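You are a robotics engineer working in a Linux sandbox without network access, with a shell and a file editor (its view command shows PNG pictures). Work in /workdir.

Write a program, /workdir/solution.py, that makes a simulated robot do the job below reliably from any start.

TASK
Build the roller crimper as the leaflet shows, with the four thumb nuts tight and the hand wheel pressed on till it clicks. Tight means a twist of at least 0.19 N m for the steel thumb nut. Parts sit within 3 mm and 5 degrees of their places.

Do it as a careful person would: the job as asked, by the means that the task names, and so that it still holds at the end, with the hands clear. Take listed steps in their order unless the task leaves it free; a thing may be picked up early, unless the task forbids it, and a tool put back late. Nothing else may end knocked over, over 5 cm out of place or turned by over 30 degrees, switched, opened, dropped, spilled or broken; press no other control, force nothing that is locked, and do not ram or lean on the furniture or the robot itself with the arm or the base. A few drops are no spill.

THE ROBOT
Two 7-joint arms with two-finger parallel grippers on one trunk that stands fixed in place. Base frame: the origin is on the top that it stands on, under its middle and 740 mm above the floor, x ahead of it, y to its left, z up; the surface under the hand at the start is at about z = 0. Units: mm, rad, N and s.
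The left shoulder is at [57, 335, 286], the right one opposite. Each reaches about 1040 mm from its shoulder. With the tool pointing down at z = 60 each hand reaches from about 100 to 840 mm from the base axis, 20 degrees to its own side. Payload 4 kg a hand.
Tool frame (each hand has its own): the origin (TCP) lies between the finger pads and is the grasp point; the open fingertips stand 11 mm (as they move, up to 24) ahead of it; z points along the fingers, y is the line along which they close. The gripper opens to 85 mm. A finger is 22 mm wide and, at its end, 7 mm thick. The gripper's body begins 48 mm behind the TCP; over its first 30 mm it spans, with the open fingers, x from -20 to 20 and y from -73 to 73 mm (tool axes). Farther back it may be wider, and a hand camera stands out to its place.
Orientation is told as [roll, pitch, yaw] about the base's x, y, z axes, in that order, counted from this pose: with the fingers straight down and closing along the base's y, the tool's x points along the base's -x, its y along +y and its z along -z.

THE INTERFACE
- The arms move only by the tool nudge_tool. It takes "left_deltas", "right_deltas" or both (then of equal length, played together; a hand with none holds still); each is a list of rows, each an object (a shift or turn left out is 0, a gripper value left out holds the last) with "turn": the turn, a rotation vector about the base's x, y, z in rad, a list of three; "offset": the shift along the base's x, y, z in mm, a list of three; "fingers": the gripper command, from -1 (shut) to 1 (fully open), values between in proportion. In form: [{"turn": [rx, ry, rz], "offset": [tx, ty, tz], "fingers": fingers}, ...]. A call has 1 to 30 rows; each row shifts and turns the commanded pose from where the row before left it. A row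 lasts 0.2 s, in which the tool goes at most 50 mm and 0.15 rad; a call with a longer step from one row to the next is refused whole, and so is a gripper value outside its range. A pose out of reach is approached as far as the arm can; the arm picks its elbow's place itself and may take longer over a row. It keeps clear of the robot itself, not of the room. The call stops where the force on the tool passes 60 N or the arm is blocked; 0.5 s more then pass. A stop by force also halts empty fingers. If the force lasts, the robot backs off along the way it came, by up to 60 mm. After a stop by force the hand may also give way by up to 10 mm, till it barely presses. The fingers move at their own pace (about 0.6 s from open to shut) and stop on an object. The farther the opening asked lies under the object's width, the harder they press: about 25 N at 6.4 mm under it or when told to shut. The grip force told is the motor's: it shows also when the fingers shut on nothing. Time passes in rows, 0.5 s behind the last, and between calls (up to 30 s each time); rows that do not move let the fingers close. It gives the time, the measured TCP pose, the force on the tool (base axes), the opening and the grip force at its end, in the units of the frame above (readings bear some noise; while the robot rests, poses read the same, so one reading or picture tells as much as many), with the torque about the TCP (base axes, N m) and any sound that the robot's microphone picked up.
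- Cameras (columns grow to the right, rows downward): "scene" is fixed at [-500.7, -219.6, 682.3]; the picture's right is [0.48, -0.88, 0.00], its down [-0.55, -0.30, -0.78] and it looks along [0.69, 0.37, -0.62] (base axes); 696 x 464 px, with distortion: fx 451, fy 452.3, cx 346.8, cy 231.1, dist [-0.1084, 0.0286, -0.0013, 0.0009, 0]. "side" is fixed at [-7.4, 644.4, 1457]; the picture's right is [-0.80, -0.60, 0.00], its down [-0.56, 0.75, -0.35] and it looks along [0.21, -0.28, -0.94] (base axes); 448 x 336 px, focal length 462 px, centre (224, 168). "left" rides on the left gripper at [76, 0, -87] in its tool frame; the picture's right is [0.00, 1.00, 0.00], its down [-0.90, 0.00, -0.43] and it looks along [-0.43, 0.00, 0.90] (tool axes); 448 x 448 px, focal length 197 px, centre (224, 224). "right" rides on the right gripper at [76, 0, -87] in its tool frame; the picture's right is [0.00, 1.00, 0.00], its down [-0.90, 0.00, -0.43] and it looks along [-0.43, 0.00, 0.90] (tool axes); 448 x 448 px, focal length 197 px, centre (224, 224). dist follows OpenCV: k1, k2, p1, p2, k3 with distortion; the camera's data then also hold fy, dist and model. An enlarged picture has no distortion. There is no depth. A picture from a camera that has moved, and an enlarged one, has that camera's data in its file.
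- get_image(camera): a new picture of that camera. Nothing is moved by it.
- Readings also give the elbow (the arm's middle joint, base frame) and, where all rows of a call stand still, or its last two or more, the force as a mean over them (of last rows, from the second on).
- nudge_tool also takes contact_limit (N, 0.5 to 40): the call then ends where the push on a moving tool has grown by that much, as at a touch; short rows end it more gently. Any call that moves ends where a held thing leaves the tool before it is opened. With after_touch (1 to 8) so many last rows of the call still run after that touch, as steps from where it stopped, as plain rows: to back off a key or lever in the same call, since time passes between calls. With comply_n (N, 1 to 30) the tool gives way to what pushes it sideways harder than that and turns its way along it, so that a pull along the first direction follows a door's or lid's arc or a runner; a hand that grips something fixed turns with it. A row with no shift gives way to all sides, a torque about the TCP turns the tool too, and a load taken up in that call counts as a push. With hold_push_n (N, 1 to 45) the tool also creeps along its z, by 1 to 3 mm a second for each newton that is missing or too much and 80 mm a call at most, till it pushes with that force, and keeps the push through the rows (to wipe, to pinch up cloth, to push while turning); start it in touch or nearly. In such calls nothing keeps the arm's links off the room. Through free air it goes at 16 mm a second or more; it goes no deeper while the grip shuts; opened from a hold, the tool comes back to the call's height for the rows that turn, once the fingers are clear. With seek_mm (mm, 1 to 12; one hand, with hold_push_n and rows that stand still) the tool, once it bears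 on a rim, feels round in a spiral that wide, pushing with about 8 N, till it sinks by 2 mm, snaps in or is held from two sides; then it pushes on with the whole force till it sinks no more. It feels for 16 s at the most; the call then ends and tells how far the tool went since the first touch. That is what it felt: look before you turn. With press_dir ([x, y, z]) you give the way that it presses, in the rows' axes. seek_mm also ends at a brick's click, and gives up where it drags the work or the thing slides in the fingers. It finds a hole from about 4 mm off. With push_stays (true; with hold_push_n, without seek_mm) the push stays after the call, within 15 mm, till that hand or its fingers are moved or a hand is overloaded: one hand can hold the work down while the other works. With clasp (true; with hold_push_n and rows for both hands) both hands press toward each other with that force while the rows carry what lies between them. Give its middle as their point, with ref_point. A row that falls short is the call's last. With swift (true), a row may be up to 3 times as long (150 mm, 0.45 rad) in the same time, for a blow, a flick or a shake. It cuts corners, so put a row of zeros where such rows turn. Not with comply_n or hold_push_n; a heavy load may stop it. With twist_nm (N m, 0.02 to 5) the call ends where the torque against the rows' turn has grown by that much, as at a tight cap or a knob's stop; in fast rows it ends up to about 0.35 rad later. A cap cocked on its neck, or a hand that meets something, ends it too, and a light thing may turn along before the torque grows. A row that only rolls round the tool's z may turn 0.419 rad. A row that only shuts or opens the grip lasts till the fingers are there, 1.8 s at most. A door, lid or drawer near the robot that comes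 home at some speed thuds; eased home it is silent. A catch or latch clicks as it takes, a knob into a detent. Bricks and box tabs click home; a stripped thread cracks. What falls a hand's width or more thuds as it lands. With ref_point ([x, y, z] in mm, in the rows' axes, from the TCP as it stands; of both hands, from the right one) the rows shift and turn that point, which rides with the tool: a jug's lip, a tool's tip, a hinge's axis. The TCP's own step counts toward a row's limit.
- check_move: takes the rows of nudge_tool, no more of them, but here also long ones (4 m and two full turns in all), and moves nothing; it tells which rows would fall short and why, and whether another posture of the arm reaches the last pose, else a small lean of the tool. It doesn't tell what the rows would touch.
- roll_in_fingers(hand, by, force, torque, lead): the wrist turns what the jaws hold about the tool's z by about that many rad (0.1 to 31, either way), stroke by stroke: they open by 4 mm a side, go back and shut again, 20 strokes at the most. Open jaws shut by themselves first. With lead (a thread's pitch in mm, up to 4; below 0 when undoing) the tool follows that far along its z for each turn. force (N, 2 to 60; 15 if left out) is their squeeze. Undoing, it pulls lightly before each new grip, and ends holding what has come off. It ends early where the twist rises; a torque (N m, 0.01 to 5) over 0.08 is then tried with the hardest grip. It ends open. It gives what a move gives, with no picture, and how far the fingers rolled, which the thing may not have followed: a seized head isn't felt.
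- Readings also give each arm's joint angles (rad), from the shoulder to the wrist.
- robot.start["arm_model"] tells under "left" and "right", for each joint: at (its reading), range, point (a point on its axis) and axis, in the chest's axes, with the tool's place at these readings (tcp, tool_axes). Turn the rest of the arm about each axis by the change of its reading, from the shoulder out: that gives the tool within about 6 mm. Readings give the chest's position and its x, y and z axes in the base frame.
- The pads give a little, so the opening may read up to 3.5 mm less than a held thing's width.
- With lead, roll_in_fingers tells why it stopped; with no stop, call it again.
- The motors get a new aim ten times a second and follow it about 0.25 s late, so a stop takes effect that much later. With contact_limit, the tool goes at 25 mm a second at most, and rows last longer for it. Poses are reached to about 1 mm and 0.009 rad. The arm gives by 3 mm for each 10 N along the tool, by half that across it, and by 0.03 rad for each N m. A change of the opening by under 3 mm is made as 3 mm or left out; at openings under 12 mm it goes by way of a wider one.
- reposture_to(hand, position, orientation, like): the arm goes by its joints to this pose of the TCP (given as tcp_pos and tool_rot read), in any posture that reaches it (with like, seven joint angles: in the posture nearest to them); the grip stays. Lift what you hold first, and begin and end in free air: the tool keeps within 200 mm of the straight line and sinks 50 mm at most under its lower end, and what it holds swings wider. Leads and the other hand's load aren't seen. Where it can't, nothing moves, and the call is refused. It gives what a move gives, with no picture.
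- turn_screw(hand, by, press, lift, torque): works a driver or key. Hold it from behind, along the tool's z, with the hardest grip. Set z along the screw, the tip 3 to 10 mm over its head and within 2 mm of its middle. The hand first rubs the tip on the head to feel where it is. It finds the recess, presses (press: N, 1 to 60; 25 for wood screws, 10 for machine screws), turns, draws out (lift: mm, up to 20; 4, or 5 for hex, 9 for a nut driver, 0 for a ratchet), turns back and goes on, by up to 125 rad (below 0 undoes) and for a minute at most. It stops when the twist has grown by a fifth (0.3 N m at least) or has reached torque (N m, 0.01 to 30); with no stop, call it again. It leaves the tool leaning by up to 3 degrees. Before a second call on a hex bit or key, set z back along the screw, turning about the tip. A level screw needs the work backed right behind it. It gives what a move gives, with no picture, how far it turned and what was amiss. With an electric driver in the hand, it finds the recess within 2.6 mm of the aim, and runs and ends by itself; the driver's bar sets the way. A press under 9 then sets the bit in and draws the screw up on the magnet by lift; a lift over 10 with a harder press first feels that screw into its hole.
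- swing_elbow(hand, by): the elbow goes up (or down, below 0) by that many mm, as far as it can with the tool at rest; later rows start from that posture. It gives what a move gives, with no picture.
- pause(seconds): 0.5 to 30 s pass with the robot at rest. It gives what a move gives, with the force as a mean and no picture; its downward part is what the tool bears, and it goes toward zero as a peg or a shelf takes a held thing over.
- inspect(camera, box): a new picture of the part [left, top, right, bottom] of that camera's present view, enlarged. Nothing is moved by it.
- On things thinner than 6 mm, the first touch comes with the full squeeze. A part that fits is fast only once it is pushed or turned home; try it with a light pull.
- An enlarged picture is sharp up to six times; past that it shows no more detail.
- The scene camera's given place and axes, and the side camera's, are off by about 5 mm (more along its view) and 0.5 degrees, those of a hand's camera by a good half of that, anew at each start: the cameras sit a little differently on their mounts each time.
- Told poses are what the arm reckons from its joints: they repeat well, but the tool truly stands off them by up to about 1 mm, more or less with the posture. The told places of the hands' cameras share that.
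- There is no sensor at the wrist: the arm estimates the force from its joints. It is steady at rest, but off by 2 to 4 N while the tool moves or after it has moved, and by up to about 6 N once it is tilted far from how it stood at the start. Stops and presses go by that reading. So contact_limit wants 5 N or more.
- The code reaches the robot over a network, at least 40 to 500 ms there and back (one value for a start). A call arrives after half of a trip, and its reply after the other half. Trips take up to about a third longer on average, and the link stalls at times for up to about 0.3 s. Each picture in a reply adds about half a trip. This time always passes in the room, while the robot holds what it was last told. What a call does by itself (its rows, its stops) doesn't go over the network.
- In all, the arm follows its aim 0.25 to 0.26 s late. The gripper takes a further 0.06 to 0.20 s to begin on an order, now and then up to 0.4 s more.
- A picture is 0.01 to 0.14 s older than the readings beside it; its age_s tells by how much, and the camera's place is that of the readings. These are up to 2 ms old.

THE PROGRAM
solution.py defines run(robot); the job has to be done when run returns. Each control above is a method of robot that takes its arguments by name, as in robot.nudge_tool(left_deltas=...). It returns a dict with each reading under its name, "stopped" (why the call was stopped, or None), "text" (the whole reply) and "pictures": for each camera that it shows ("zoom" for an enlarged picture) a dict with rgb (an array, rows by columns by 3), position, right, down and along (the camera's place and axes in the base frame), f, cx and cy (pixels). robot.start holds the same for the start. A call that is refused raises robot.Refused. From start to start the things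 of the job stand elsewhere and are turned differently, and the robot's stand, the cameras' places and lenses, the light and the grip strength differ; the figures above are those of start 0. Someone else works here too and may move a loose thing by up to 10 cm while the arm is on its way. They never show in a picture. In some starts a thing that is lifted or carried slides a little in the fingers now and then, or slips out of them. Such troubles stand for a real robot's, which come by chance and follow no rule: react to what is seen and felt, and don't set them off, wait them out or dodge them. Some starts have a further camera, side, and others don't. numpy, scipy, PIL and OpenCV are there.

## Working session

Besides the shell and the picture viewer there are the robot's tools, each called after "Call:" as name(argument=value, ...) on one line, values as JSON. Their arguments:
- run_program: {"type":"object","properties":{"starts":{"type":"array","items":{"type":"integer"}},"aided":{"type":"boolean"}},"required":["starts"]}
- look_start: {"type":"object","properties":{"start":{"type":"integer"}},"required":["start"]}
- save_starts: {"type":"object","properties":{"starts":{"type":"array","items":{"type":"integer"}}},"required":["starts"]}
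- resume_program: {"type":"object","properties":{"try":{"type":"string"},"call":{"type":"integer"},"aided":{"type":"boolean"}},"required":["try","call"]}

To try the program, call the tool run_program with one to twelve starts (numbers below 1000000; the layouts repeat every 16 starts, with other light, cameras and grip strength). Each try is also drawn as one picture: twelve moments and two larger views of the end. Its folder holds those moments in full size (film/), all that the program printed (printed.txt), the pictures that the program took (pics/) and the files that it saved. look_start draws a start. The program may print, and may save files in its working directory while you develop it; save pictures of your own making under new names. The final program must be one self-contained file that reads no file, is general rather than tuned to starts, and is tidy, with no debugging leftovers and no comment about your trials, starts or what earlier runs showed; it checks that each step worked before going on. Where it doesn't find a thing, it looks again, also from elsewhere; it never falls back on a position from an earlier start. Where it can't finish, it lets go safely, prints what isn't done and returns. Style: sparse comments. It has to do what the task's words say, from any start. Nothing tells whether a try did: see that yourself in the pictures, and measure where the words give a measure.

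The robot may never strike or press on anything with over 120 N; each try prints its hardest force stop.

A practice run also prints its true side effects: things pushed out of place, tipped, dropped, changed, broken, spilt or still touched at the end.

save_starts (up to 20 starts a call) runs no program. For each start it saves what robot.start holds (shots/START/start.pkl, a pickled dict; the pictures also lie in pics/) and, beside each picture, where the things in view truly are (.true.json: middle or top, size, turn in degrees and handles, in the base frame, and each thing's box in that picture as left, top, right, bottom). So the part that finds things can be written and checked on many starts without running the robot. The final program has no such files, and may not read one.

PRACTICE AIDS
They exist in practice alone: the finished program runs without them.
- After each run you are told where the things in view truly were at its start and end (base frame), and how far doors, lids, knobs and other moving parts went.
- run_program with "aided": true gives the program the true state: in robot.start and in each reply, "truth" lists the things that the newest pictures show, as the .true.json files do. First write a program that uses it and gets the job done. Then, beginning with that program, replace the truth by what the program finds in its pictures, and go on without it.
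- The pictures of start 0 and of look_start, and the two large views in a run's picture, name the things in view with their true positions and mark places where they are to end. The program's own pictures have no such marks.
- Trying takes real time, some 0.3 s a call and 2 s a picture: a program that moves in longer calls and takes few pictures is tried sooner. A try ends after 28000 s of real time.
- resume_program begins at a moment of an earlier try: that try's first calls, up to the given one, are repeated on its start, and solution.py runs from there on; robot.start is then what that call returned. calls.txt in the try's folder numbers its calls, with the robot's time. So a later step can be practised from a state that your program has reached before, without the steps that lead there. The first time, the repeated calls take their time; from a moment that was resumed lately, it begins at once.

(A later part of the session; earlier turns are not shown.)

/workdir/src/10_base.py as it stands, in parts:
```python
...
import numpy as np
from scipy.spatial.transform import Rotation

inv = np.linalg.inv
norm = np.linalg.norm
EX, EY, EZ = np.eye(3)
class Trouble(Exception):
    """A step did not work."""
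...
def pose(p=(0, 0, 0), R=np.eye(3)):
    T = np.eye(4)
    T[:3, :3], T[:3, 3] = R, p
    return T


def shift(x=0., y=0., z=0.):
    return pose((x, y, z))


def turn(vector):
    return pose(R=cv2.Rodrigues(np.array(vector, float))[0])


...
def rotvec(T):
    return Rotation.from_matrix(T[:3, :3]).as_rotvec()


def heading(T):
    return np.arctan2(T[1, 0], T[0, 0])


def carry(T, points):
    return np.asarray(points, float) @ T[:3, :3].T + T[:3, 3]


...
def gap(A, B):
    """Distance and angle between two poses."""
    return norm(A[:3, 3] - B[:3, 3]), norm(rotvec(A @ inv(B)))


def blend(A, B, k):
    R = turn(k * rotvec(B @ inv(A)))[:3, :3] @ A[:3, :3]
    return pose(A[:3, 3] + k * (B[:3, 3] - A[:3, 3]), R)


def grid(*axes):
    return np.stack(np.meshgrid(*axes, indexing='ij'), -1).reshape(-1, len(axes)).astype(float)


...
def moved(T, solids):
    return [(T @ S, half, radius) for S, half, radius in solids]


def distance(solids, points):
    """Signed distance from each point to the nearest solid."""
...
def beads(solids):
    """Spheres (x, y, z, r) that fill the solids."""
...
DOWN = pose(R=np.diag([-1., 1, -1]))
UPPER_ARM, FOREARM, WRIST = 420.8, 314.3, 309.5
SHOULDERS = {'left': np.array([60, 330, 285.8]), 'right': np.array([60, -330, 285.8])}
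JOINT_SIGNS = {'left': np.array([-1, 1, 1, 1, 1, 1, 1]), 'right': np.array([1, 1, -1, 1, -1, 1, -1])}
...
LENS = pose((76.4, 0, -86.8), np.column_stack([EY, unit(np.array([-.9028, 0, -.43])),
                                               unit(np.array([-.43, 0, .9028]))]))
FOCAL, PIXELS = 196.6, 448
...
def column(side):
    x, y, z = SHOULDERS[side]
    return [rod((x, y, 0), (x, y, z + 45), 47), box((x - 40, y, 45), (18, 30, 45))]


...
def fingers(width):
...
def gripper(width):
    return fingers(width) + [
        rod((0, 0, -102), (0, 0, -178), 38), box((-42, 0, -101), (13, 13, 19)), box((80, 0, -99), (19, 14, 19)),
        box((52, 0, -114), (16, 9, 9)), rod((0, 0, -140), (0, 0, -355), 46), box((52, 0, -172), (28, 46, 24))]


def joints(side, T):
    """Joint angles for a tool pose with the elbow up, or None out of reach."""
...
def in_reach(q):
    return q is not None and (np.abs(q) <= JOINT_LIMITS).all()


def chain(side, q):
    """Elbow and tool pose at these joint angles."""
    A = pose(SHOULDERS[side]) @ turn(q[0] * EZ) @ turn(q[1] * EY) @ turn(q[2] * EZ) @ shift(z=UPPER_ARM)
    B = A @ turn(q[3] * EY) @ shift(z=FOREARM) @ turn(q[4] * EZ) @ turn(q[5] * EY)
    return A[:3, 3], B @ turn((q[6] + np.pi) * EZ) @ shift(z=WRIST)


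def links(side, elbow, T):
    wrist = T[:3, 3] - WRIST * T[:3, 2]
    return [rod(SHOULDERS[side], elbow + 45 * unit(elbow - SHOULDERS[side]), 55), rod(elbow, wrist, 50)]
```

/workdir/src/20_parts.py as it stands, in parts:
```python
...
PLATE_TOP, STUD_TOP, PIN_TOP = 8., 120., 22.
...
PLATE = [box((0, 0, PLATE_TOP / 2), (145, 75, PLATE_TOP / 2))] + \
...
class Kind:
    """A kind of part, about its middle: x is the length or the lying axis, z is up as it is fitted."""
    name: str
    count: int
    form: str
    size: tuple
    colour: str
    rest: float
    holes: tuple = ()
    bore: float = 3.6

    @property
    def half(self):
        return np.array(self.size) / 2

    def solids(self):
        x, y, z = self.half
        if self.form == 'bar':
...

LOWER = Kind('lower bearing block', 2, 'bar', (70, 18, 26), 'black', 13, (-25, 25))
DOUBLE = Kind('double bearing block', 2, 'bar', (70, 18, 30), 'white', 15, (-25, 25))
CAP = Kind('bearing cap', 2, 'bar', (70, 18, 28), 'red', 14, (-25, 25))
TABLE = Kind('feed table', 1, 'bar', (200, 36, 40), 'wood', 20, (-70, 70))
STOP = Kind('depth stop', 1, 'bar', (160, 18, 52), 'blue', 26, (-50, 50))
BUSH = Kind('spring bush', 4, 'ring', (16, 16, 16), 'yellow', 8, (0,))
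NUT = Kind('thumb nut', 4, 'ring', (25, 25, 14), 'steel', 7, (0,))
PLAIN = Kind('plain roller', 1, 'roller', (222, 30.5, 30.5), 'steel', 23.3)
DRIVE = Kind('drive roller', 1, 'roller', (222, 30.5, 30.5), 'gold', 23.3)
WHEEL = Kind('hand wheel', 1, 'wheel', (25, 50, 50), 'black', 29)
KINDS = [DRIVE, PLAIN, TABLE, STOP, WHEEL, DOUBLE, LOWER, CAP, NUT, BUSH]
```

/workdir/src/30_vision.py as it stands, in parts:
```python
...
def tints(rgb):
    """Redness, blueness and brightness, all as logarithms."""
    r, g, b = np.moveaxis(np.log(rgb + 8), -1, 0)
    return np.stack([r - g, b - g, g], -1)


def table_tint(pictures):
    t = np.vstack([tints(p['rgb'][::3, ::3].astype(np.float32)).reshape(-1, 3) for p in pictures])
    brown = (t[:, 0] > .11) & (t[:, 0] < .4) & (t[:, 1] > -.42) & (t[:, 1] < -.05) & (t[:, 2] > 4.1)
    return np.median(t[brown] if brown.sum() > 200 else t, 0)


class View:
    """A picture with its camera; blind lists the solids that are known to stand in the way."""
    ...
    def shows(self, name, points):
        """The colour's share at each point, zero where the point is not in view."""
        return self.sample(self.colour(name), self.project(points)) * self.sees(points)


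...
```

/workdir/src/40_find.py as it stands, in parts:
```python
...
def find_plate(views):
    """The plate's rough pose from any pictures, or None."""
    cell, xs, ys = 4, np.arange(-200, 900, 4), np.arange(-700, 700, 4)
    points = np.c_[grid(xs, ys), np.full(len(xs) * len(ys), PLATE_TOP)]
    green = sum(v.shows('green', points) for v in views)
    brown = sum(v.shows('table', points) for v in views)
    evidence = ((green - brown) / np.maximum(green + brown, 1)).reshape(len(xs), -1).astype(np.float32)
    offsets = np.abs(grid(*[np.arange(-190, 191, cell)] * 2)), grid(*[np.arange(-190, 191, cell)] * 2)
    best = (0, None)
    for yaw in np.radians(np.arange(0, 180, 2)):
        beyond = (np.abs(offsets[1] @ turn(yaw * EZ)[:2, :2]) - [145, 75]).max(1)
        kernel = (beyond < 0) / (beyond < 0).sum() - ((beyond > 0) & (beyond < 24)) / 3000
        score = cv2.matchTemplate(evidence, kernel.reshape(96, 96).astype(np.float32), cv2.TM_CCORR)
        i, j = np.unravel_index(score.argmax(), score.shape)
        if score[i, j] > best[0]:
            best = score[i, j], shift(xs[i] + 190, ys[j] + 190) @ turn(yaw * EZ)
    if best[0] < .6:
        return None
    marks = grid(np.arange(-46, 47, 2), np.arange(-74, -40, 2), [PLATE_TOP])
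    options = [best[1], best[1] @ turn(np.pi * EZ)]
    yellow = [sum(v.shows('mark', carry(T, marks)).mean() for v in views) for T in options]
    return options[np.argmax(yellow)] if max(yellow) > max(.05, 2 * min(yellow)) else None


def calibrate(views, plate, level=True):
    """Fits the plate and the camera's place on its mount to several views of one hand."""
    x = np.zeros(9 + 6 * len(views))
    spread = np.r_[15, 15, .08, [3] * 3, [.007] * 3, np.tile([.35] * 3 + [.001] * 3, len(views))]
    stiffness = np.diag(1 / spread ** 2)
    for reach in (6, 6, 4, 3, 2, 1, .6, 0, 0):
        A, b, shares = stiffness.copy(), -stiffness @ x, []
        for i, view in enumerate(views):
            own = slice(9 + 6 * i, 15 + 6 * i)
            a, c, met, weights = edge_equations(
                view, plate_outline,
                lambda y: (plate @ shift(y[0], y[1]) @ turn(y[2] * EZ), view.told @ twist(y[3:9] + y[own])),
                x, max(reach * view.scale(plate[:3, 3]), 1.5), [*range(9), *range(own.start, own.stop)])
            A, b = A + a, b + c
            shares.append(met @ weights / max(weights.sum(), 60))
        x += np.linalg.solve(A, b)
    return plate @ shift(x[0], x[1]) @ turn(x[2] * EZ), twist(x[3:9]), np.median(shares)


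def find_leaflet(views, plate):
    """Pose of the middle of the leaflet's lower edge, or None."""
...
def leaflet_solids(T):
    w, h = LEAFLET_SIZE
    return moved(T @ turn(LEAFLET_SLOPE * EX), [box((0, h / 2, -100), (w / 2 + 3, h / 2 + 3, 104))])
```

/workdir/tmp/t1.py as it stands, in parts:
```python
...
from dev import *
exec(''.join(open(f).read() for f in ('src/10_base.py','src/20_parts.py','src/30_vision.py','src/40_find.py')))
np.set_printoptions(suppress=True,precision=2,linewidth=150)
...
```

View /workdir/tmp/a.png

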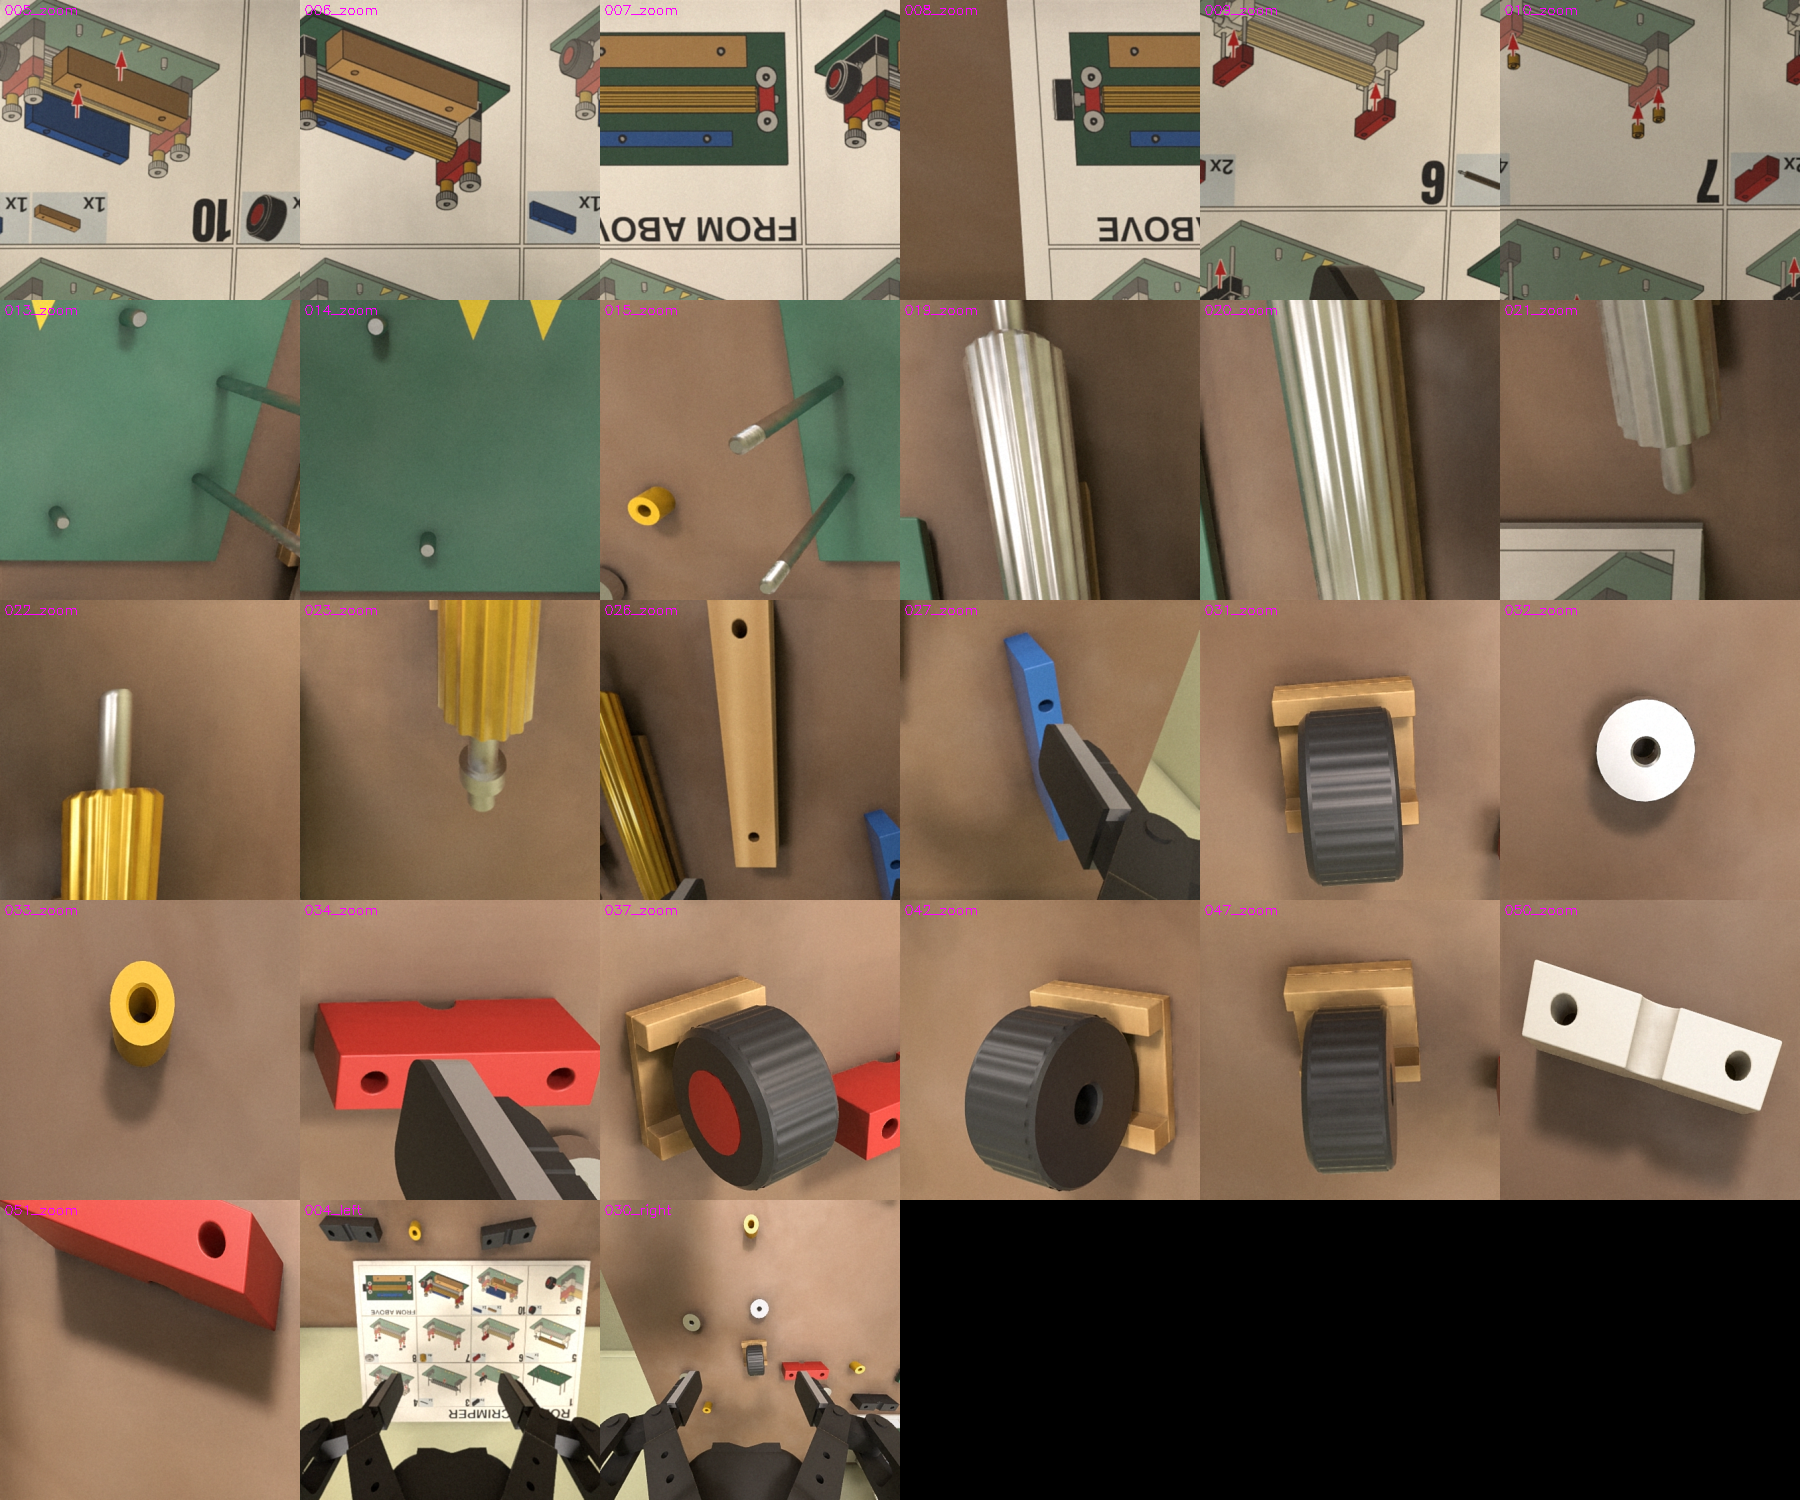

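```bash
cd /workdir; cat > src/50_arm.py <<'EOF'


# ---------------------------------------------------------------- one arm

class Arm:
    """pose is where the tool is, aim is where it was last told to be."""

    def __init__(self, robot, side):
        self.robot, self.side = robot, side
        self.mount = np.eye(4)
        self.part, self.grasp = None, None
        self.read(robot.start)
        self.aim = self.pose

    def read(self, reply):
        def value(name):
            return np.array(reply[f'{self.side}_{name}'], float)
        self.pose = pose(value('tcp_pos'), Rotation.from_euler('xyz', value('tool_rot')).as_matrix()) @ DOWN
        self.q, self.elbow = value('joint angles') * JOINT_SIGNS[self.side], value('elbow')
        self.width, self.force = float(value('grip_width')), value('wrist_force')
        self.reply = reply

    def use(self, control, **arguments):
        self.read(getattr(self.robot, control)(hand=self.side, **arguments))
        self.aim = self.pose

    def rows(self, poses):
        return [{'offset': (B[:3, 3] - A[:3, 3]).tolist(), 'turn': rotvec(B @ inv(A)).tolist()}
                for A, B in zip([self.aim, *poses], poses)]

    def play(self, poses, width=None, **options):
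        """Runs through these poses; False if the arm was stopped on the way."""
        for i in range(0, len(poses), 30):
            rows = self.rows(poses[i:i + 30])
            if width is not None:
                rows[0]['fingers'] = float(np.clip(width / 42.5 - 1, -1, 1))
            self.read(self.robot.nudge_tool(**{f'{self.side}_deltas': rows}, **options))
            self.aim = poses[i + len(rows) - 1]
            if self.reply['stopped']:
                self.aim = self.pose
                return False
        apart, angle = gap(self.aim, self.pose)
        if apart > 3 or angle > .03 or 'hold_push_n' in options:
            self.aim = self.pose
        return True

    def line(self, goal, step=30., rest=0, **options):
        apart, angle = gap(self.aim, goal)
        n = int(max(apart / step, angle / min(.12, step / 100))) + 1
        return self.play([blend(self.aim, goal, (i + 1) / n) for i in range(n)] + [goal] * rest, **options)

    def grip(self, width):
        self.play([self.aim], width)

    def solids(self, own_camera=False):
        load = moved(self.grasp, self.part.kind.solids()) if self.part else []
        if own_camera:
            return moved(self.pose, fingers(self.width) + load)
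        return moved(self.pose, gripper(self.width) + load) + links(self.side, self.elbow, self.pose)

    def picture(self, points=None):
        """A picture of the hand's camera, enlarged to just hold these points."""
        if points is None:
            return self.robot.get_image(camera=self.side)['pictures'][self.side]
        local = carry(inv(self.pose @ LENS @ self.mount), points)
        uv = np.clip(PIXELS / 2 + FOCAL * local[:, :2] / np.maximum(local[:, 2:], 1), 0, PIXELS)
        half = np.clip(np.ptp(uv, axis=0).max() / 2, 38, PIXELS / 2)
        middle = np.clip((uv.min(0) + uv.max(0)) / 2, half, PIXELS - half)
        frame = [int(round(c)) for c in np.r_[middle - half, middle + half]]
        return self.robot.inspect(camera=self.side, box=frame)['pictures']['zoom']


def clearance(side, postures, shape, obstacles):
    """The least gap between the obstacles and the arm in these postures; shape holds the hand's beads."""
    spheres, k = [], np.linspace(0, 1, 8)[:, None]
    for q in postures:
        elbow, T = chain(side, q)
        wrist = T[:3, 3] - WRIST * T[:3, 2]
        arm = np.r_[elbow + .6 * k * (SHOULDERS[side] - elbow), elbow + k * (wrist - elbow)]
        spheres += [np.c_[carry(T, shape[:, :3]), shape[:, 3]], np.c_[arm, np.full(len(arm), 70)]]
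    spheres = np.vstack(spheres)
    return (distance(obstacles, spheres[:, :3]) - spheres[:, 3]).min()


def route(side, start, goal, shape, obstacles, margin=22):
    """Tool poses, a row apart, of a free way between two poses; None if there is none."""
    ends = [joints(side, start), joints(side, goal)]
    if ends[0] is None or not in_reach(ends[1]):
        return None
    room = [min(clearance(side, [q], shape, obstacles) - 3, margin) for q in ends]
    poses = [shift(z=rise) @ T @ shift(z=-back) for T in (start, goal)
             for rise, back in ((50, 0), (110, 0), (190, 0), (280, 0), (0, 80), (60, 80), (0, 160))]
    nodes = ends + [q for q in (joints(side, T) for T in poses) if in_reach(q)]
    dice, low, high = np.random.default_rng(0), np.minimum(*ends), np.maximum(*ends)
    for _ in range(60):
        q = dice.uniform(low, high)
        out = turn((q[0] + dice.normal(0, .3)) * EZ) @ shift(dice.uniform(250, 600), 0, dice.uniform(180, 450))
        via = joints(side, shift(*SHOULDERS[side][:2]) @ out @ turn((np.pi - q[6]) * EZ) @ DOWN)
        if in_reach(via):
            nodes.append(via)
    nodes, levers = np.array(nodes), np.array([450, 450, 0, 350, 300, 300, 150])
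    lengths = norm((nodes[:, None] - nodes) * levers, axis=2) + 40
    free = set()

    def between(i, j, step):
        return np.linspace(nodes[i], nodes[j], int(lengths[i, j] / step) + 2)[1:]

    for _ in range(400):
        before = dijkstra(lengths, indices=0, return_predecessors=True)[1]
        if before[1] < 0:
            break
        path = [1]
        while path[0]:
            path.insert(0, before[path[0]])
        for i, j in zip(path, path[1:]):
            need = min([margin] + [room[k] for k in (i, j) if k < 2])
            if (i, j) in free or clearance(side, between(i, j, 25), shape, obstacles) >= need:
                free.add((i, j))
            elif j > 1 and clearance(side, [nodes[j]], shape, obstacles) < min(room):
                lengths[j, :] = lengths[:, j] = 0
                break
            else:
                lengths[i, j] = lengths[j, i] = 0
                break
        else:
            rows = [start]
            for i, j in zip(path, path[1:]):
                fine = [chain(side, q)[1] for q in between(i, j, 6)]
                for T, after in zip(fine, fine[1:]):
                    apart, angle = gap(rows[-1], after)
                    if apart > 42 or angle > .135:
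                        rows.append(T)
                rows += [fine[-1]] * 2
            return rows[1:]
    return None
EOF
sed -i 's/^from scipy.spatial.transform import Rotation/from scipy.sparse.csgraph import dijkstra\nfrom scipy.spatial.transform import Rotation/' src/10_base.py
cat > build.sh <<'EOF'
#!/bin/bash
# usage: build.sh [dev files appended]
cd /workdir; cat src/*.py "$@" > solution.py; python3 -c "compile(open('solution.py').read(),'s','exec')" && wc -l solution.py
EOF
chmod +x build.sh
python3 - <<'EOF'
import json,glob,numpy as np
for i in (1,2,4,5,9,10,12,14,15):
    d={}
    for f in glob.glob(f'/workdir/shots/{i}/pics/*.true.json'):
        for t in json.load(open(f))['things']: d[(t['name'],tuple(t['centre']))]=t
    print(i,' '.join(f"{n.split()[0][:3]}{n.split()[-1][:3]}({c[0]:.0f},{c[1]:.0f})" for n,c in d))
EOF
```

```text
1 lowblo(493,192) lowblo(487,-26) plarol(364,346) doublo(160,-135) doublo(173,96) drirol(432,420) beacap(95,-236) beacap(412,-176) sprbus(410,-81) sprbus(221,-267) sprbus(491,61) sprbus(508,-356) feetab(349,525) depsto(487,658) stenut(310,-255) stenut(432,-382)
2 lowblo(180,-86) lowblo(494,-191) plarol(296,334) doublo(242,-327) doublo(486,-20) drirol(380,420) beacap(352,-284) beacap(543,-265) sprbus(437,-122) sprbus(230,49) sprbus(484,-134) sprbus(196,-177) feetab(366,491) depsto(383,648) stenut(111,-170) stenut(246,-103)
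4 lowblo(132,-208) lowblo(196,63) plarol(377,340) doublo(548,-314) doublo(582,-186) drirol(422,434) beacap(483,-231) beacap(189,-59) sprbus(496,106) sprbus(345,-154) sprbus(165,-306) sprbus(299,-96) feetab(368,492) depsto(351,598) stenut(376,-43) stenut(243,-147)
5 lowblo(379,-390) lowblo(334,-283) plarol(372,334) doublo(206,-332) doublo(514,-276) drirol(364,437) beacap(212,-92) beacap(637,-128) sprbus(487,93) sprbus(426,-98) sprbus(461,-72) sprbus(248,-226) feetab(368,492) depsto(392,624) stenut(240,54) stenut(370,-149)
9 lowblo(297,-382) lowblo(445,-266) plarol(288,351) doublo(219,12) doublo(484,77) drirol(388,421) beacap(192,-219) beacap(313,-169) sprbus(341,-100) sprbus(291,-78) sprbus(627,-204) sprbus(388,-344) feetab(495,480) depsto(522,601) stenut(164,-322) stenut(336,-39)
10 lowblo(185,181) lowblo(404,-240) plarol(350,344) doublo(68,-112) doublo(606,-113) drirol(416,428) beacap(428,-125) beacap(472,-11) sprbus(451,-235) sprbus(229,-288) sprbus(502,-289) sprbus(366,-52) feetab(280,514) depsto(200,624) stenut(563,-171) stenut(238,-32)
12 lowblo(178,109) lowblo(469,-39) plarol(384,353) doublo(462,-99) doublo(106,-133) drirol(358,405) beacap(607,-235) beacap(253,-207) sprbus(361,-196) sprbus(315,-321) sprbus(205,-283) sprbus(272,-53) feetab(450,501) depsto(261,595) stenut(262,-296) stenut(198,3)
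14 lowblo(478,-264) lowblo(240,184) plarol(362,361) doublo(399,-373) doublo(430,-200) drirol(397,425) beacap(533,-182) beacap(80,-220) sprbus(490,-91) sprbus(194,119) sprbus(484,222) sprbus(373,-112) feetab(394,504) depsto(219,583) stenut(367,-38) stenut(316,-113)
15 lowblo(424,-125) lowblo(633,-90) plarol(333,334) doublo(516,-120) doublo(221,154) drirol(449,439) beacap(431,-43) beacap(374,-303) sprbus(273,-33) sprbus(449,-202) sprbus(488,-29) sprbus(491,77) feetab(380,506) depsto(473,572) stenut(272,-167) stenut(138,107)
```

```bash
cd /workdir; cat > tmp/lib.py <<'EOF'
import sys,time,glob; sys.path.insert(0,'/workdir/tmp')
from dev import *
exec(''.join(open(f).read() for f in sorted(glob.glob('/workdir/src/*.py'))))
np.set_printoptions(suppress=True,precision=2,linewidth=170)
def start(i): return pickle.load(open(f'/workdir/shots/{i}/start.pkl','rb'))
def truth(i):
    d={}
    for f in glob.glob(f'/workdir/shots/{i}/pics/*.true.json'):
        for t in json.load(open(f))['things']: d[(t['name'],tuple(t['centre']))]=t
    return list(d.values())
EOF
python3 - <<'EOF'
exec(open('tmp/lib.py').read())
for i in list(range(16))+[16,19,24]:
    s=start(i)
    print(i,*[f"{h[0]} {np.array(s[h+'_tcp_pos']).round()} {np.array(s[h+'_tool_rot'])} {np.array(s[h+'_joint angles'])*JOINT_SIGNS[h]}" for h in SHOULDERS], 'side' in s['pictures'])
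EOF
```

```text
0 l [412. 630. 298.] [0. 0. 0.] [ 0.56  0.38  0.21  1.42 -0.08  1.35 -2.36] r [372.  59. 272.] [0. 0. 0.] [ 0.9   0.48 -0.01  1.34  0.01  1.32 -2.25] True
1 l [512. 439. 270.] [ 0.  0. -0.] [-0.3   0.48  0.85  1.49 -0.37  1.33 -2.56] r [373. -54. 327.] [ 0. -0.  0.] [ 0.58  0.27  0.19  1.49 -0.05  1.39 -2.37] True
2 l [430. 162. 264.] [0. 0. 0.] [ 0.13  0.37 -0.76  1.66  0.27  1.22  2.45] r [ 492. -231.  249.] [ 0. -0.  0.] [-0.41  0.57  1.03  1.57 -0.51  1.29 -2.45] True
3 l [435. 149. 348.] [ 0. -0.  0.] [-0.02  0.3  -0.59  1.42  0.17  1.47  2.53] r [ 496. -224.  303.] [ 0. -0. -0.] [-0.41  0.56  1.1   1.43 -0.5   1.45 -2.46] True
4 l [419. 188. 261.] [-0.  0.  0.] [ 0.1   0.29 -0.62  1.73  0.18  1.18  2.58] r [ 433. -156.  268.] [-0. -0.  0.] [-0.07  0.37  0.71  1.63 -0.25  1.23 -2.46] True
5 l [416. 196. 333.] [0. 0. 0.] [ 0.05  0.21 -0.51  1.57  0.1   1.39  2.68] r [ 494. -228.  297.] [ 0. -0.  0.] [-0.44  0.58  1.15  1.45 -0.53  1.45 -2.44] True
6 l [408. 359. 290.] [0. 0. 0.] [-1.96 -0.64  1.42  1.81  0.63  1.47  2.49] r [457. -54. 278.] [0. 0. 0.] [ 0.45  0.45  0.24  1.38 -0.11  1.32 -2.45] True
7 l [518. 353. 251.] [ 0. -0.  0.] [-0.55  0.51  0.94  1.56 -0.43  1.29 -2.69] r [365. -92. 344.] [-0. -0.  0.] [ 0.45  0.19  0.26  1.53 -0.05  1.43 -2.43] True
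8 l [374. -37. 252.] [0. 0. 0.] [-0.78  0.46 -0.12  1.44  0.06  1.24  2.23] r [ 416. -500.  307.] [ 0. -0.  0.] [ 0.11  0.24 -0.72  1.64  0.16  1.32  2.51] True
9 l [428. 167. 298.] [0. 0. 0.] [ 0.11  0.32 -0.71  1.59  0.21  1.31  2.51] r [ 500. -215.  297.] [ 0.  0. -0.] [-0.38  0.57  1.09  1.42 -0.5   1.45 -2.44] True
10 l [415. 197. 288.] [0. 0. 0.] [ 0.1   0.24 -0.56  1.69  0.13  1.25  2.64] r [ 434. -150.  266.] [-0.  0.  0.] [-0.06  0.38  0.71  1.62 -0.26  1.24 -2.44] True
11 l [445. 504. 279.] [0. 0. 0.] [-0.01  0.32  0.59  1.61 -0.19  1.26 -2.52] r [375.  37. 273.] [0. 0. 0.] [ 0.87  0.44 -0.02  1.4   0.01  1.3  -2.29] True
12 l [460. 290. 276.] [ 0. -0.  0.] [ 0.73  0.58 -1.33  1.64  0.58  1.38  2.46] r [457. -53. 241.] [0. 0. 0.] [ 0.39  0.5   0.35  1.46 -0.17  1.22 -2.39] True
13 l [391. 463. 346.] [-0. -0.  0.] [-0.41  0.13  0.92  1.64 -0.11  1.42 -2.62] r [375.  25. 281.] [0. 0. 0.] [ 0.84  0.42  0.01  1.41 -0.    1.31 -2.3 ] True
14 l [419. 189. 282.] [ 0.   -0.   -0.01] [ 0.14  0.28 -0.67  1.68  0.18  1.24  2.58] r [ 414. -200.  342.] [ 0. -0. -0.] [-0.46  0.32  1.09  1.55 -0.28  1.45 -2.49] True
15 l [436. 324. 317.] [ 0. -0.  0.] [ 0.91  0.68 -1.66  1.61  0.68  1.59  2.39] r [450. -93. 319.] [0. 0. 0.] [ 0.28  0.39  0.4   1.37 -0.15  1.42 -2.47] True
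16 l [422. 491. 269.] [0. 0. 0.] [-0.3   0.33  0.96  1.72 -0.29  1.24 -2.4 ] r [452.  84. 278.] [0. 0. 0.] [ 0.82  0.66 -0.02  1.01  0.01  1.47 -2.34] True
19 l [450.  99. 294.] [ 0. -0. -0.] [-0.2   0.41 -0.5   1.44  0.2   1.34  2.43] r [ 484. -247.  239.] [0. 0. 0.] [-0.52  0.62  1.16  1.62 -0.59  1.3  -2.4 ] True
24 l [542. -36. 330.] [0. 0. 0.] [-0.6   0.79 -0.16  0.61  0.12  1.75  2.45] r [ 430. -617.  319.] [0. 0. 0.] [-0.37  0.39 -0.45  1.35  0.17  1.43  2.33] True
```

```bash
cd /workdir; python3 - <<'EOF'
import re
p='src/50_arm.py'; s=open(p).read()
s=s.replace("""        spheres += [np.c_[carry(T, shape[:, :3]), shape[:, 3]], np.c_[arm, np.full(len(arm), 70)]]""",
"""        spheres += [np.c_[carry(T, shape[:, :3]), shape[:, 3]], np.c_[arm, np.r_[75 - 20 * k, 75 - 27 * k]]]""")
open(p,'w').write(s)
p='src/40_find.py'; s=open(p).read()
s=s.replace("offsets = np.abs(grid(*[np.arange(-190, 191, cell)] * 2)), grid(*[np.arange(-190, 191, cell)] * 2)","offsets = grid(*[np.arange(-190, 191, cell)] * 2)").replace("offsets[1] @","offsets @").replace("def calibrate(views, plate, level=True)","def calibrate(views, plate)")
s+='''

def find_table(views, plate):
    """The table's least and greatest x and y in the plate's frame."""
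    xs = ys = np.arange(-1000, 1000, 10)
    points = carry(plate, grid(xs, ys, [0]))
    brown = (sum(view.shows('table', points) > .5 for view in views) > 0).reshape(len(xs), -1)
    along, across = xs[brown[:, np.abs(ys) < 250].mean(1) > .25], ys[brown[np.abs(xs) < 550].mean(0) > .2]
    return np.array([[min(along, default=-500), min(across, default=-350)],
                     [max(along, default=500), max(across, default=350)]], float)
'''
open(p,'w').write(s)
p='src/20_parts.py'; s=open(p).read()
s=s.replace('''    """A kind of part, about its middle: x is the length or the lying axis, z is up as it is fitted."""''','''    """A kind of part, about its middle: x is the length or the lying axis, z is up as it is fitted.

    rest is the height of its middle as it is laid out; bite is how far the fingertips go below its top.
    """''').replace("    rest: float\n","    rest: float\n    bite: float\n")
s=s.replace("'black', 13, (","'black', 13, 12.5, (").replace("'white', 15, (","'white', 15, 11.5, (").replace("'red', 14, (","'red', 14, 10.5, (").replace("'wood', 20, (","'wood', 20, 12, (").replace("'blue', 26, (","'blue', 26, 16, (").replace("'yellow', 8, (","'yellow', 8, 13, (").replace("'steel', 7, (","'steel', 7, 11.5, (").replace("'steel', 23.3)","'steel', 23.3, 23)").replace("'gold', 23.3)","'gold', 23.3, 23)").replace("'black', 29)","'black', 29, 37)")
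s+='''

@dataclass(eq=False)
class Part:
    kind: Kind
    pose: np.ndarray

    def solids(self):
        return moved(self.pose, self.kind.solids())
'''
open(p,'w').write(s)
EOF
cat > src/60_bench.py <<'EOF'


# ---------------------------------------------------------------- moving about the bench

def perch(side, azimuth, radius=310, height=340, roll=0.):
    out = turn(azimuth * EZ) @ shift(radius, 0, height)
    return shift(*SHOULDERS[side][:2]) @ out @ turn((np.pi + roll) * EZ) @ DOWN


def facing(side, point, roll=0.):
    """The tool upright at a point, its camera turned by roll from the side away from the arm's base."""
    x, y = (point - SHOULDERS[side])[:2]
    return perch(side, np.arctan2(y, x), np.hypot(x, y), point[2], roll)


class Bench:
    """What is known about the table, and how the arms get about on it."""
    HEADROOM = box((0, 0, -50), (2000, 2000, 105))

    def __init__(self, robot):
        self.robot = robot
        self.arms = [Arm(robot, side) for side in SHOULDERS]
        self.tints = {}
        self.plate, self.edges = None, None
        self.fixtures, self.walls = POST + column('left') + column('right'), []
        self.loose, self.fitted = [], []

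    def other(self, arm):
        return self.arms[arm is self.arms[0]]

    def scenery(self, but=None):
        parts = [solid for part in self.loose + self.fitted if part is not but for solid in part.solids()]
        return self.fixtures + parts + ([] if self.plate is None else moved(self.plate, PLATE))

    def view(self, camera, picture):
        blind = list(self.fixtures)
        for arm in self.arms:
            blind += arm.solids(own_camera=arm.side == camera)
        blind = [s for s in blind if distance([s], np.array([picture['position']]))[0] > 0]
        if camera not in self.tints:
            self.tints[camera] = table_tint([picture])
        mounts = {arm.side: arm.mount for arm in self.arms}
        return View(picture, self.tints[camera], mounts.get(camera, np.eye(4)), blind)

    def look(self, arm, points=None):
        return self.view(arm.side, arm.picture(points))

    def shape(self, arm):
        return beads(gripper(arm.width) + (moved(arm.grasp, arm.part.kind.solids()) if arm.part else []))

    def way(self, arm, goal):
        obstacles = self.scenery() + self.walls + self.other(arm).solids() + [self.HEADROOM]
        return route(arm.side, arm.aim, goal, self.shape(arm), obstacles)

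    def travel(self, arm, goal, width=None):
        rows = self.way(arm, goal)
        if rows is None:
            raise Trouble(f'the {arm.side} arm finds no free way')
        if not arm.play(rows, width) or gap(arm.pose, goal)[0] > 6:
            raise Trouble(f'the {arm.side} arm was held up on its way')

    def park(self, arm, busy):
        """Takes an idle arm well away from the solids in busy."""
        def room(T):
            return clearance(arm.side, [joints(arm.side, T)], shape, busy)

        shape, still = beads(gripper(85)), self.scenery() + self.walls
        if arm.pose[2, 3] > 200 and joints(arm.side, arm.pose) is not None and room(arm.pose) > 150:
            return
        perches = [perch(arm.side, a, 280) for a in np.arange(-2.4, 2.5, .3)]
        perches = [T for T in perches if clearance(arm.side, [joints(arm.side, T)], shape, still) > 35]
        for T in sorted(perches, key=lambda T: .05 * gap(T, arm.pose)[0] - min(room(T), 220)):
            if self.way(arm, T):
                return self.travel(arm, T)

    def raise_elbow(self, arm):
        """Brings the arm into the plain elbow-up posture that the planning assumes."""
        arm.line(shift(z=max(390 - arm.pose[2, 3], 0)) @ arm.aim, 45)
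        x, y = (arm.pose[:3, 3] - SHOULDERS[arm.side])[:2]
        T = perch(arm.side, np.arctan2(y, x), 340, 390)
        arm.use('reposture_to', position=T[:3, 3].tolist(),
                orientation=Rotation.from_matrix((T @ DOWN)[:3, :3]).as_euler('xyz').tolist(),
                like=(joints(arm.side, T) * JOINT_SIGNS[arm.side]).tolist())

    def reaching(self, arm, poses):
        """The solids of this arm at these tool poses."""
        return [solid for T in poses if joints(arm.side, T) is not None for solid in
                moved(T, gripper(40)) + links(arm.side, chain(arm.side, joints(arm.side, T))[0], T)]

    def get_bearings(self):
        views = [self.view(camera, picture) for camera, picture in self.robot.start['pictures'].items()]
        self.plate = find_plate(views)
        leaflet = find_leaflet(views, self.plate)
        self.edges = low, high = find_table(views, self.plate)
        self.fixtures += leaflet_solids(leaflet)
        self.walls = moved(self.plate, [box((0, high[1] + 500, 0), (2000, 500, 2000)),
                                        box((low[0] - 600, 0, 0), (500, 2000, 2000)),
                                        box((high[0] + 600, 0, 0), (500, 2000, 2000)),
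                                        box((0, low[1] - 650, 0), (2000, 500, 2000))])
        for arm in self.arms:
            self.raise_elbow(arm)
        return views

    def calibrate(self, arm):
        above = carry(self.plate, (0, -10, 205))
        self.park(self.other(arm), self.reaching(arm, [facing(arm.side, above)]))
        corners, views = carry(self.plate, grid((-150, 150), (-80, 80), [PLATE_TOP])), []
        for roll in (-1.7, 0, 1.7):
            self.travel(arm, facing(arm.side, above, roll), 85)
            views.append(self.look(arm, corners))
        self.plate, arm.mount, share = calibrate(views, self.plate)
        return share
EOF
cat > tmp/x0.py <<'EOF'


import pickle, time
np.set_printoptions(suppress=True, precision=2, linewidth=170)
def tell(arm, tag, ref=None):
    r = arm.reply
    print(tag, r['time_s'], 'err', arm.pose[:3,3]-arm.aim[:3,3], 1000*rotvec(arm.pose@inv(arm.aim)), 'at', arm.pose[:3,3] if ref is None else (inv(ref)@arm.pose)[:3,3], 'F', arm.force, 'w', arm.width, r[arm.side+'_grip_force'], (r['stopped'] or '')[:90])
def truth_parts(robot):
    out = []
    for t in robot.start['truth']:
        k = [k for k in KINDS if t['name'].endswith(k.name)]
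        if not k: continue
        k = k[0]; yaw = np.radians(t['yaw'] + (90 if k in (LOWER, DOUBLE, CAP) else 0))
        P = Part(k, pose(np.r_[t['centre'][:2], k.rest]) @ turn(yaw*EZ))
        if not any(gap(P.pose, q.pose)[0] < 3 for q in out): out.append(P)
    return out
EOF
cat > tmp/x1.py <<'EOF'
def run(robot):
    print(str(robot.start['truth'])[:600])
    b = Bench(robot); t=time.time(); b.get_bearings(); print(b.plate[:3,3], np.degrees(heading(b.plate)), b.edges.ravel(), time.time()-t)
    for arm in b.arms:
        t=time.time(); s = b.calibrate(arm); print(arm.side, s, b.plate[:3,3], np.degrees(heading(b.plate)), arm.mount[:3,3], 1000*rotvec(arm.mount), arm.q, time.time()-t)
    arm = b.arms[1]
    for k,d in enumerate([(20,-100,0),(0,0,-50),(3,0,0),(0,2,0),(1,0,0),(0,-1,0),(40,0,50)]):
        arm.line(shift(*d)@arm.aim); tell(arm,'move')
        v=b.look(arm); C=v.told@inv(LENS); print('   cam-tcp',C[:3,3]-arm.pose[:3,3],1000*rotvec(C@inv(arm.pose)), 'cam-aim',C[:3,3]-arm.aim[:3,3])
        arm.read(robot.pause(seconds=.5)); tell(arm,'pause')
        print('   cam-tcp',C[:3,3]-arm.pose[:3,3],1000*rotvec(C@inv(arm.pose)))
    pickle.dump((b.plate,b.fixtures,b.walls,b.tints,[a.mount for a in b.arms],truth_parts(robot)),open('state.pkl','wb'))
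EOF
./build.sh tmp/x0.py tmp/x1.py
```

```text
864 solution.py
```

Call:
run_program(starts=[2], aided=true)

```text
start 2: the program crashed; ended at 69 s after 38 calls; force stops 0; side effects: none; picture: runs/008_start2/film.png
truly, at the start (base frame, mm): lower bearing block middle [180.0, -86.0, 13.0], turned -49.0 degrees; lower bearing block middle [494.0, -191.0, 13.0], turned -61.0 degrees; plain roller middle [296.0, 334.0, 23.0], turned -86.0 degrees; double bearing block middle [242.0, -327.0, 15.0], turned 70.0 degrees; double bearing block middle [486.0, -20.0, 15.0], turned -151.0 degrees; drive roller middle [380.0, 420.0, 23.0], turned -87.0 degrees; bearing cap middle [352.0, -284.0, 14.0], turned 62.0 degrees; bearing cap middle [543.0, -265.0, 14.0], turned -32.0 degrees; spring bush middle [437.0, -122.0, 8.0], turned -145.0 degrees; spring bush middle [230.0, 49.0, 8.0], turned 64.0 degrees; spring bush middle [484.0, -134.0, 8.0], turned -153.0 degrees; spring bush middle [196.0, -177.0, 8.0], turned 37.0 degrees; feed table middle [366.0, 491.0, 20.0], turned -1.0 degrees; depth stop middle [383.0, 648.0, 26.0], turned -70.0 degrees; steel thumb nut middle [111.0, -170.0, 7.0], turned 0.0 degrees; steel thumb nut middle [246.0, -103.0, 7.0], turned 30.0 degrees
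truly, at the end (base frame, mm): lower bearing block middle [180.0, -86.0, 13.0], turned -49.0 degrees; lower bearing block middle [494.0, -191.0, 13.0], turned -61.0 degrees; plain roller middle [296.0, 334.0, 23.0], turned -86.0 degrees; double bearing block middle [242.0, -327.0, 15.0], turned 70.0 degrees; double bearing block middle [486.0, -20.0, 15.0], turned -151.0 degrees; drive roller middle [380.0, 420.0, 23.0], turned -87.0 degrees; bearing cap middle [352.0, -284.0, 14.0], turned 62.0 degrees; bearing cap middle [543.0, -265.0, 14.0], turned -32.0 degrees; spring bush middle [437.0, -122.0, 8.0], turned -145.0 degrees; spring bush middle [230.0, 49.0, 8.0], turned 64.0 degrees; spring bush middle [484.0, -134.0, 8.0], turned -153.0 degrees; spring bush middle [196.0, -177.0, 8.0], turned 37.0 degrees; feed table middle [366.0, 491.0, 20.0], turned -1.0 degrees; depth stop middle [383.0, 648.0, 26.0], turned -70.0 degrees; steel thumb nut middle [111.0, -170.0, 7.0], turned 0.0 degrees; steel thumb nut middle [246.0, -103.0, 7.0], turned 30.0 degrees
.21 -0.1 ] [ 3.56  0.57 -5.6 ] at [377.6  49.1 154.9] F [ 1.3  0.1 -1.2] w 85.0 0.1 
   cam-tcp [-0.8  -0.37  0.66] [-0.68  0.2  -1.46]
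move 59.6 err [ 0.89 -0.41 -0.1 ] [ 3.56  0.57 -5.6 ] at [380.8  48.9 154.9] F [ 1.  -0.2  0.1] w 85.0 0.0 
   cam-tcp [-0.72 -0.27  0.54] [-0.08  0.18 -2.2 ] cam-aim [ 0.17 -0.68  0.44]
pause 60.7 err [ 0.69 -0.31 -0.1 ] [ 2.73 -1.25 -5.6 ] at [380.6  49.  154.9] F [ 1.  -0.2  0.1] w 85.0 0.1 
   cam-tcp [-0.52 -0.37  0.54] [ 0.76  2.   -2.2 ]
move 61.5 err [ 0.89 -0.01  0.1 ] [ 2.73 -1.25 -5.6 ] at [380.8  51.3 155.1] F [-0.8  0.  -0.5] w 85.0 0.0 
   cam-tcp [-0.54 -0.47  0.7 ] [ 0.16  1.36 -1.43] cam-aim [ 0.35 -0.48  0.8 ]
pause 62.6 err [ 0.79 -0.31  0.2 ] [ 2.73 -1.25 -5.6 ] at [380.7  51.  155.2] F [-0.5 -0.2 -0.6] w 85.0 0.2 
   cam-tcp [-0.44 -0.17  0.6 ] [ 0.16  1.36 -1.43]
move 63.4 err [ 0.69 -0.01  0.1 ] [ 3.56  0.57 -5.6 ] at [381.6  51.3 155.1] F [-1.  -0.6 -0.4] w 85.0 0.0 
   cam-tcp [-0.68 -0.24  0.76] [-0.07 -0.14 -1.78] cam-aim [ 0.01 -0.25  0.86]
pause 64.5 err [ 0.59 -0.01  0.  ] [ 3.56  0.57 -5.6 ] at [381.5  51.3 155. ] F [-1.  -0.6 -0.4] w 85.0 0.0 
   cam-tcp [-0.58 -0.24  0.86] [-0.07 -0.14 -1.78]
move 65.3 err [1.09 0.19 0.2 ] [ 3.56  0.57 -5.6 ] at [382.   50.5 155.2] F [-0.7  1.6 -0.6] w 85.0 0.1 
   cam-tcp [-0.77 -0.54  0.77] [-0.05 -0.31 -1.83] cam-aim [ 0.32 -0.35  0.97]
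pause 66.4 err [0.99 0.29 0.2 ] [ 3.56  0.57 -5.6 ] at [381.9  50.6 155.2] F [-0.7  1.6 -0.6] w 85.0 0.0 
   cam-tcp [-0.67 -0.64  0.77] [-0.05 -0.31 -1.83]
move 67.6 err [ 0.59 -0.11  0.8 ] [ 3.97  1.48 -5.6 ] at [421.5  50.2 205.8] F [-0.7  0.5 -1.7] w 85.0 0.1 
   cam-tcp [-0.69 -0.25  0.34] [ 0.55  0.2  -1.87] cam-aim [-0.11 -0.36  1.14]
pause 68.7 err [ 0.39 -0.21  0.2 ] [ 3.56  0.57 -5.6 ] at [421.3  50.1 205.2] F [-1.3  0.1 -1.8] w 85.0 0.0 
   cam-tcp [-0.49 -0.15  0.94] [ 0.97  1.11 -1.87]
Traceback (most recent call last):
  File "solution.py", line 864, in run
    pickle.dump((b.plate,b.fixtures,b.walls,b.tints,[a.mount for a in b.arms],truth_parts(robot)),open('state.pkl','wb'))
    ~~~~~~~~~~~^^^^^^^^^^^^^^^^^^^^^^^^^^^^^^^^^^^^^^^^^^^^^^^^^^^^^^^^^^^^^^^^^^^^^^^^^^^^^^^^^^^^^^^^^^^^^^^^^^^^^^^^^^
_pickle.PicklingError: Can't pickle <class '<run_path>.Part'>: import of module '<run_path>' failed
```

```bash
cd /workdir; head -20 runs/008_start2/printed.txt; cat runs/008_start2/calls.txt | cut -c1-150 | head -30
```

```text
[{'name': 'lower bearing block', 'centre': [180.0, -86.0, 13.0], 'size': [18.0, 70.0, 26.0], 'yaw': -49.0, 'tilt': 0, 'foot_top_z': [0.0, 26.0]}, {'name': 'lower bearing block', 'centre': [494.0, -191.0, 13.0], 'size': [18.0, 70.0, 26.0], 'yaw': -61.0, 'tilt': 0, 'foot_top_z': [0.0, 26.0]}, {'name': 'plain roller', 'centre': [296.0, 334.0, 23.0], 'size': [29.0, 29.0, 272.0], 'yaw': -86.0, 'tilt': 90, 'foot_top_z': [9.0, 38.0]}, {'name': 'double bearing block', 'centre': [242.0, -327.0, 15.0], 'size': [18.0, 70.0, 30.0], 'yaw': 70.0, 'tilt': 0, 'foot_top_z': [0.0, 30.0]}, {'name': 'double beari
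[370. 150.   0.] -90.00000000000001 [ -660. -1000.   620.   380.] 12.889663934707642
left 0.9837409427766406 [366.91 149.3    0.  ] -90.03241580791419 [1.11 1.9  0.05] [-0.95 -0.71 -0.81] [-0.67  0.22  0.16  1.97 -0.05  0.96 -1.64] 4.018771171569824
right 0.9805781773621984 [367.43 149.57   0.  ] -90.32993152834953 [-0.09 -5.43  2.61] [1.94 1.12 0.33] [ 0.6   0.85  0.91  1.19 -0.65  1.38 -1.27] 4.548393487930298
move 55.6 err [ 0.89 -0.51  0.4 ] [10.01 -4.56 -3.6 ] at [377.8  48.8 205.4] F [ 0.9  1.4 -1.6] w 85.0 0.1 
   cam-tcp [-0.9  -0.25  0.81] [-1.65  2.12 -2.77] cam-aim [-0.01 -0.76  1.21]
pause 56.7 err [ 0.99 -0.21 -0.1 ] [ 6.37 -2.91 -5.6 ] at [377.9  49.1 204.9] F [ 0.   1.3 -1.8] w 85.0 0.0 
   cam-tcp [-1.   -0.55  1.31] [ 1.99  0.45 -0.78]
move 57.7 err [ 0.69 -0.21  0.  ] [ 2.65  0.99 -5.6 ] at [377.6  49.1 155. ] F [ 0.9 -0.6 -1.4] w 85.0 0.0 
   cam-tcp [-0.8  -0.37  0.56] [ 0.23 -0.22 -1.46] cam-aim [-0.11 -0.58  0.56]
pause 58.8 err [ 0.69 -0.21 -0.1 ] [ 3.56  0.57 -5.6 ] at [377.6  49.1 154.9] F [ 1.3  0.1 -1.2] w 85.0 0.1 
   cam-tcp [-0.8  -0.37  0.66] [-0.68  0.2  -1.46]
move 59.6 err [ 0.89 -0.41 -0.1 ] [ 3.56  0.57 -5.6 ] at [380.8  48.9 154.9] F [ 1.  -0.2  0.1] w 85.0 0.0 
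   cam-tcp [-0.72 -0.27  0.54] [-0.08  0.18 -2.2 ] cam-aim [ 0.17 -0.68  0.44]
pause 60.7 err [ 0.69 -0.31 -0.1 ] [ 2.73 -1.25 -5.6 ] at [380.6  49.  154.9] F [ 1.  -0.2  0.1] w 85.0 0.1 
   cam-tcp [-0.52 -0.37  0.54] [ 0.76  2.   -2.2 ]
move 61.5 err [ 0.89 -0.01  0.1 ] [ 2.73 -1.25 -5.6 ] at [380.8  51.3 155.1] F [-0.8  0.  -0.5] w 85.0 0.0 
   cam-tcp [-0.54 -0.47  0.7 ] [ 0.16  1.36 -1.43] cam-aim [ 0.35 -0.48  0.8 ]
pause 62.6 err [ 0.79 -0.31  0.2 ] [ 2.73 -1.25 -5.6 ] at [380.7  51.  155.2] F [-0.5 -0.2 -0.6] w 85.0 0.2 
   cam-tcp [-0.44 -0.17  0.6 ] [ 0.16  1.36 -1.43]
1 8.4 s nudge_tool
2 16.3 s reposture_to
3 17.7 s nudge_tool
4 26.0 s reposture_to
5 30.1 s nudge_tool
6 30.2 s inspect
7 34.4 s nudge_tool
8 34.4 s inspect
9 38.6 s nudge_tool
10 38.7 s inspect
11 42.3 s nudge_tool
12 45.5 s nudge_tool
13 45.5 s inspect
14 49.7 s nudge_tool
15 49.8 s inspect
16 54.0 s nudge_tool
17 54.1 s inspect
18 55.6 s nudge_tool
19 55.6 s get_image
20 56.7 s pause
21 57.7 s nudge_tool
22 57.7 s get_image
23 58.8 s pause
24 59.6 s nudge_tool
25 59.6 s get_image
26 60.7 s pause
27 61.5 s nudge_tool
28 61.5 s get_image
29 62.6 s pause
30 63.4 s nudge_tool
```

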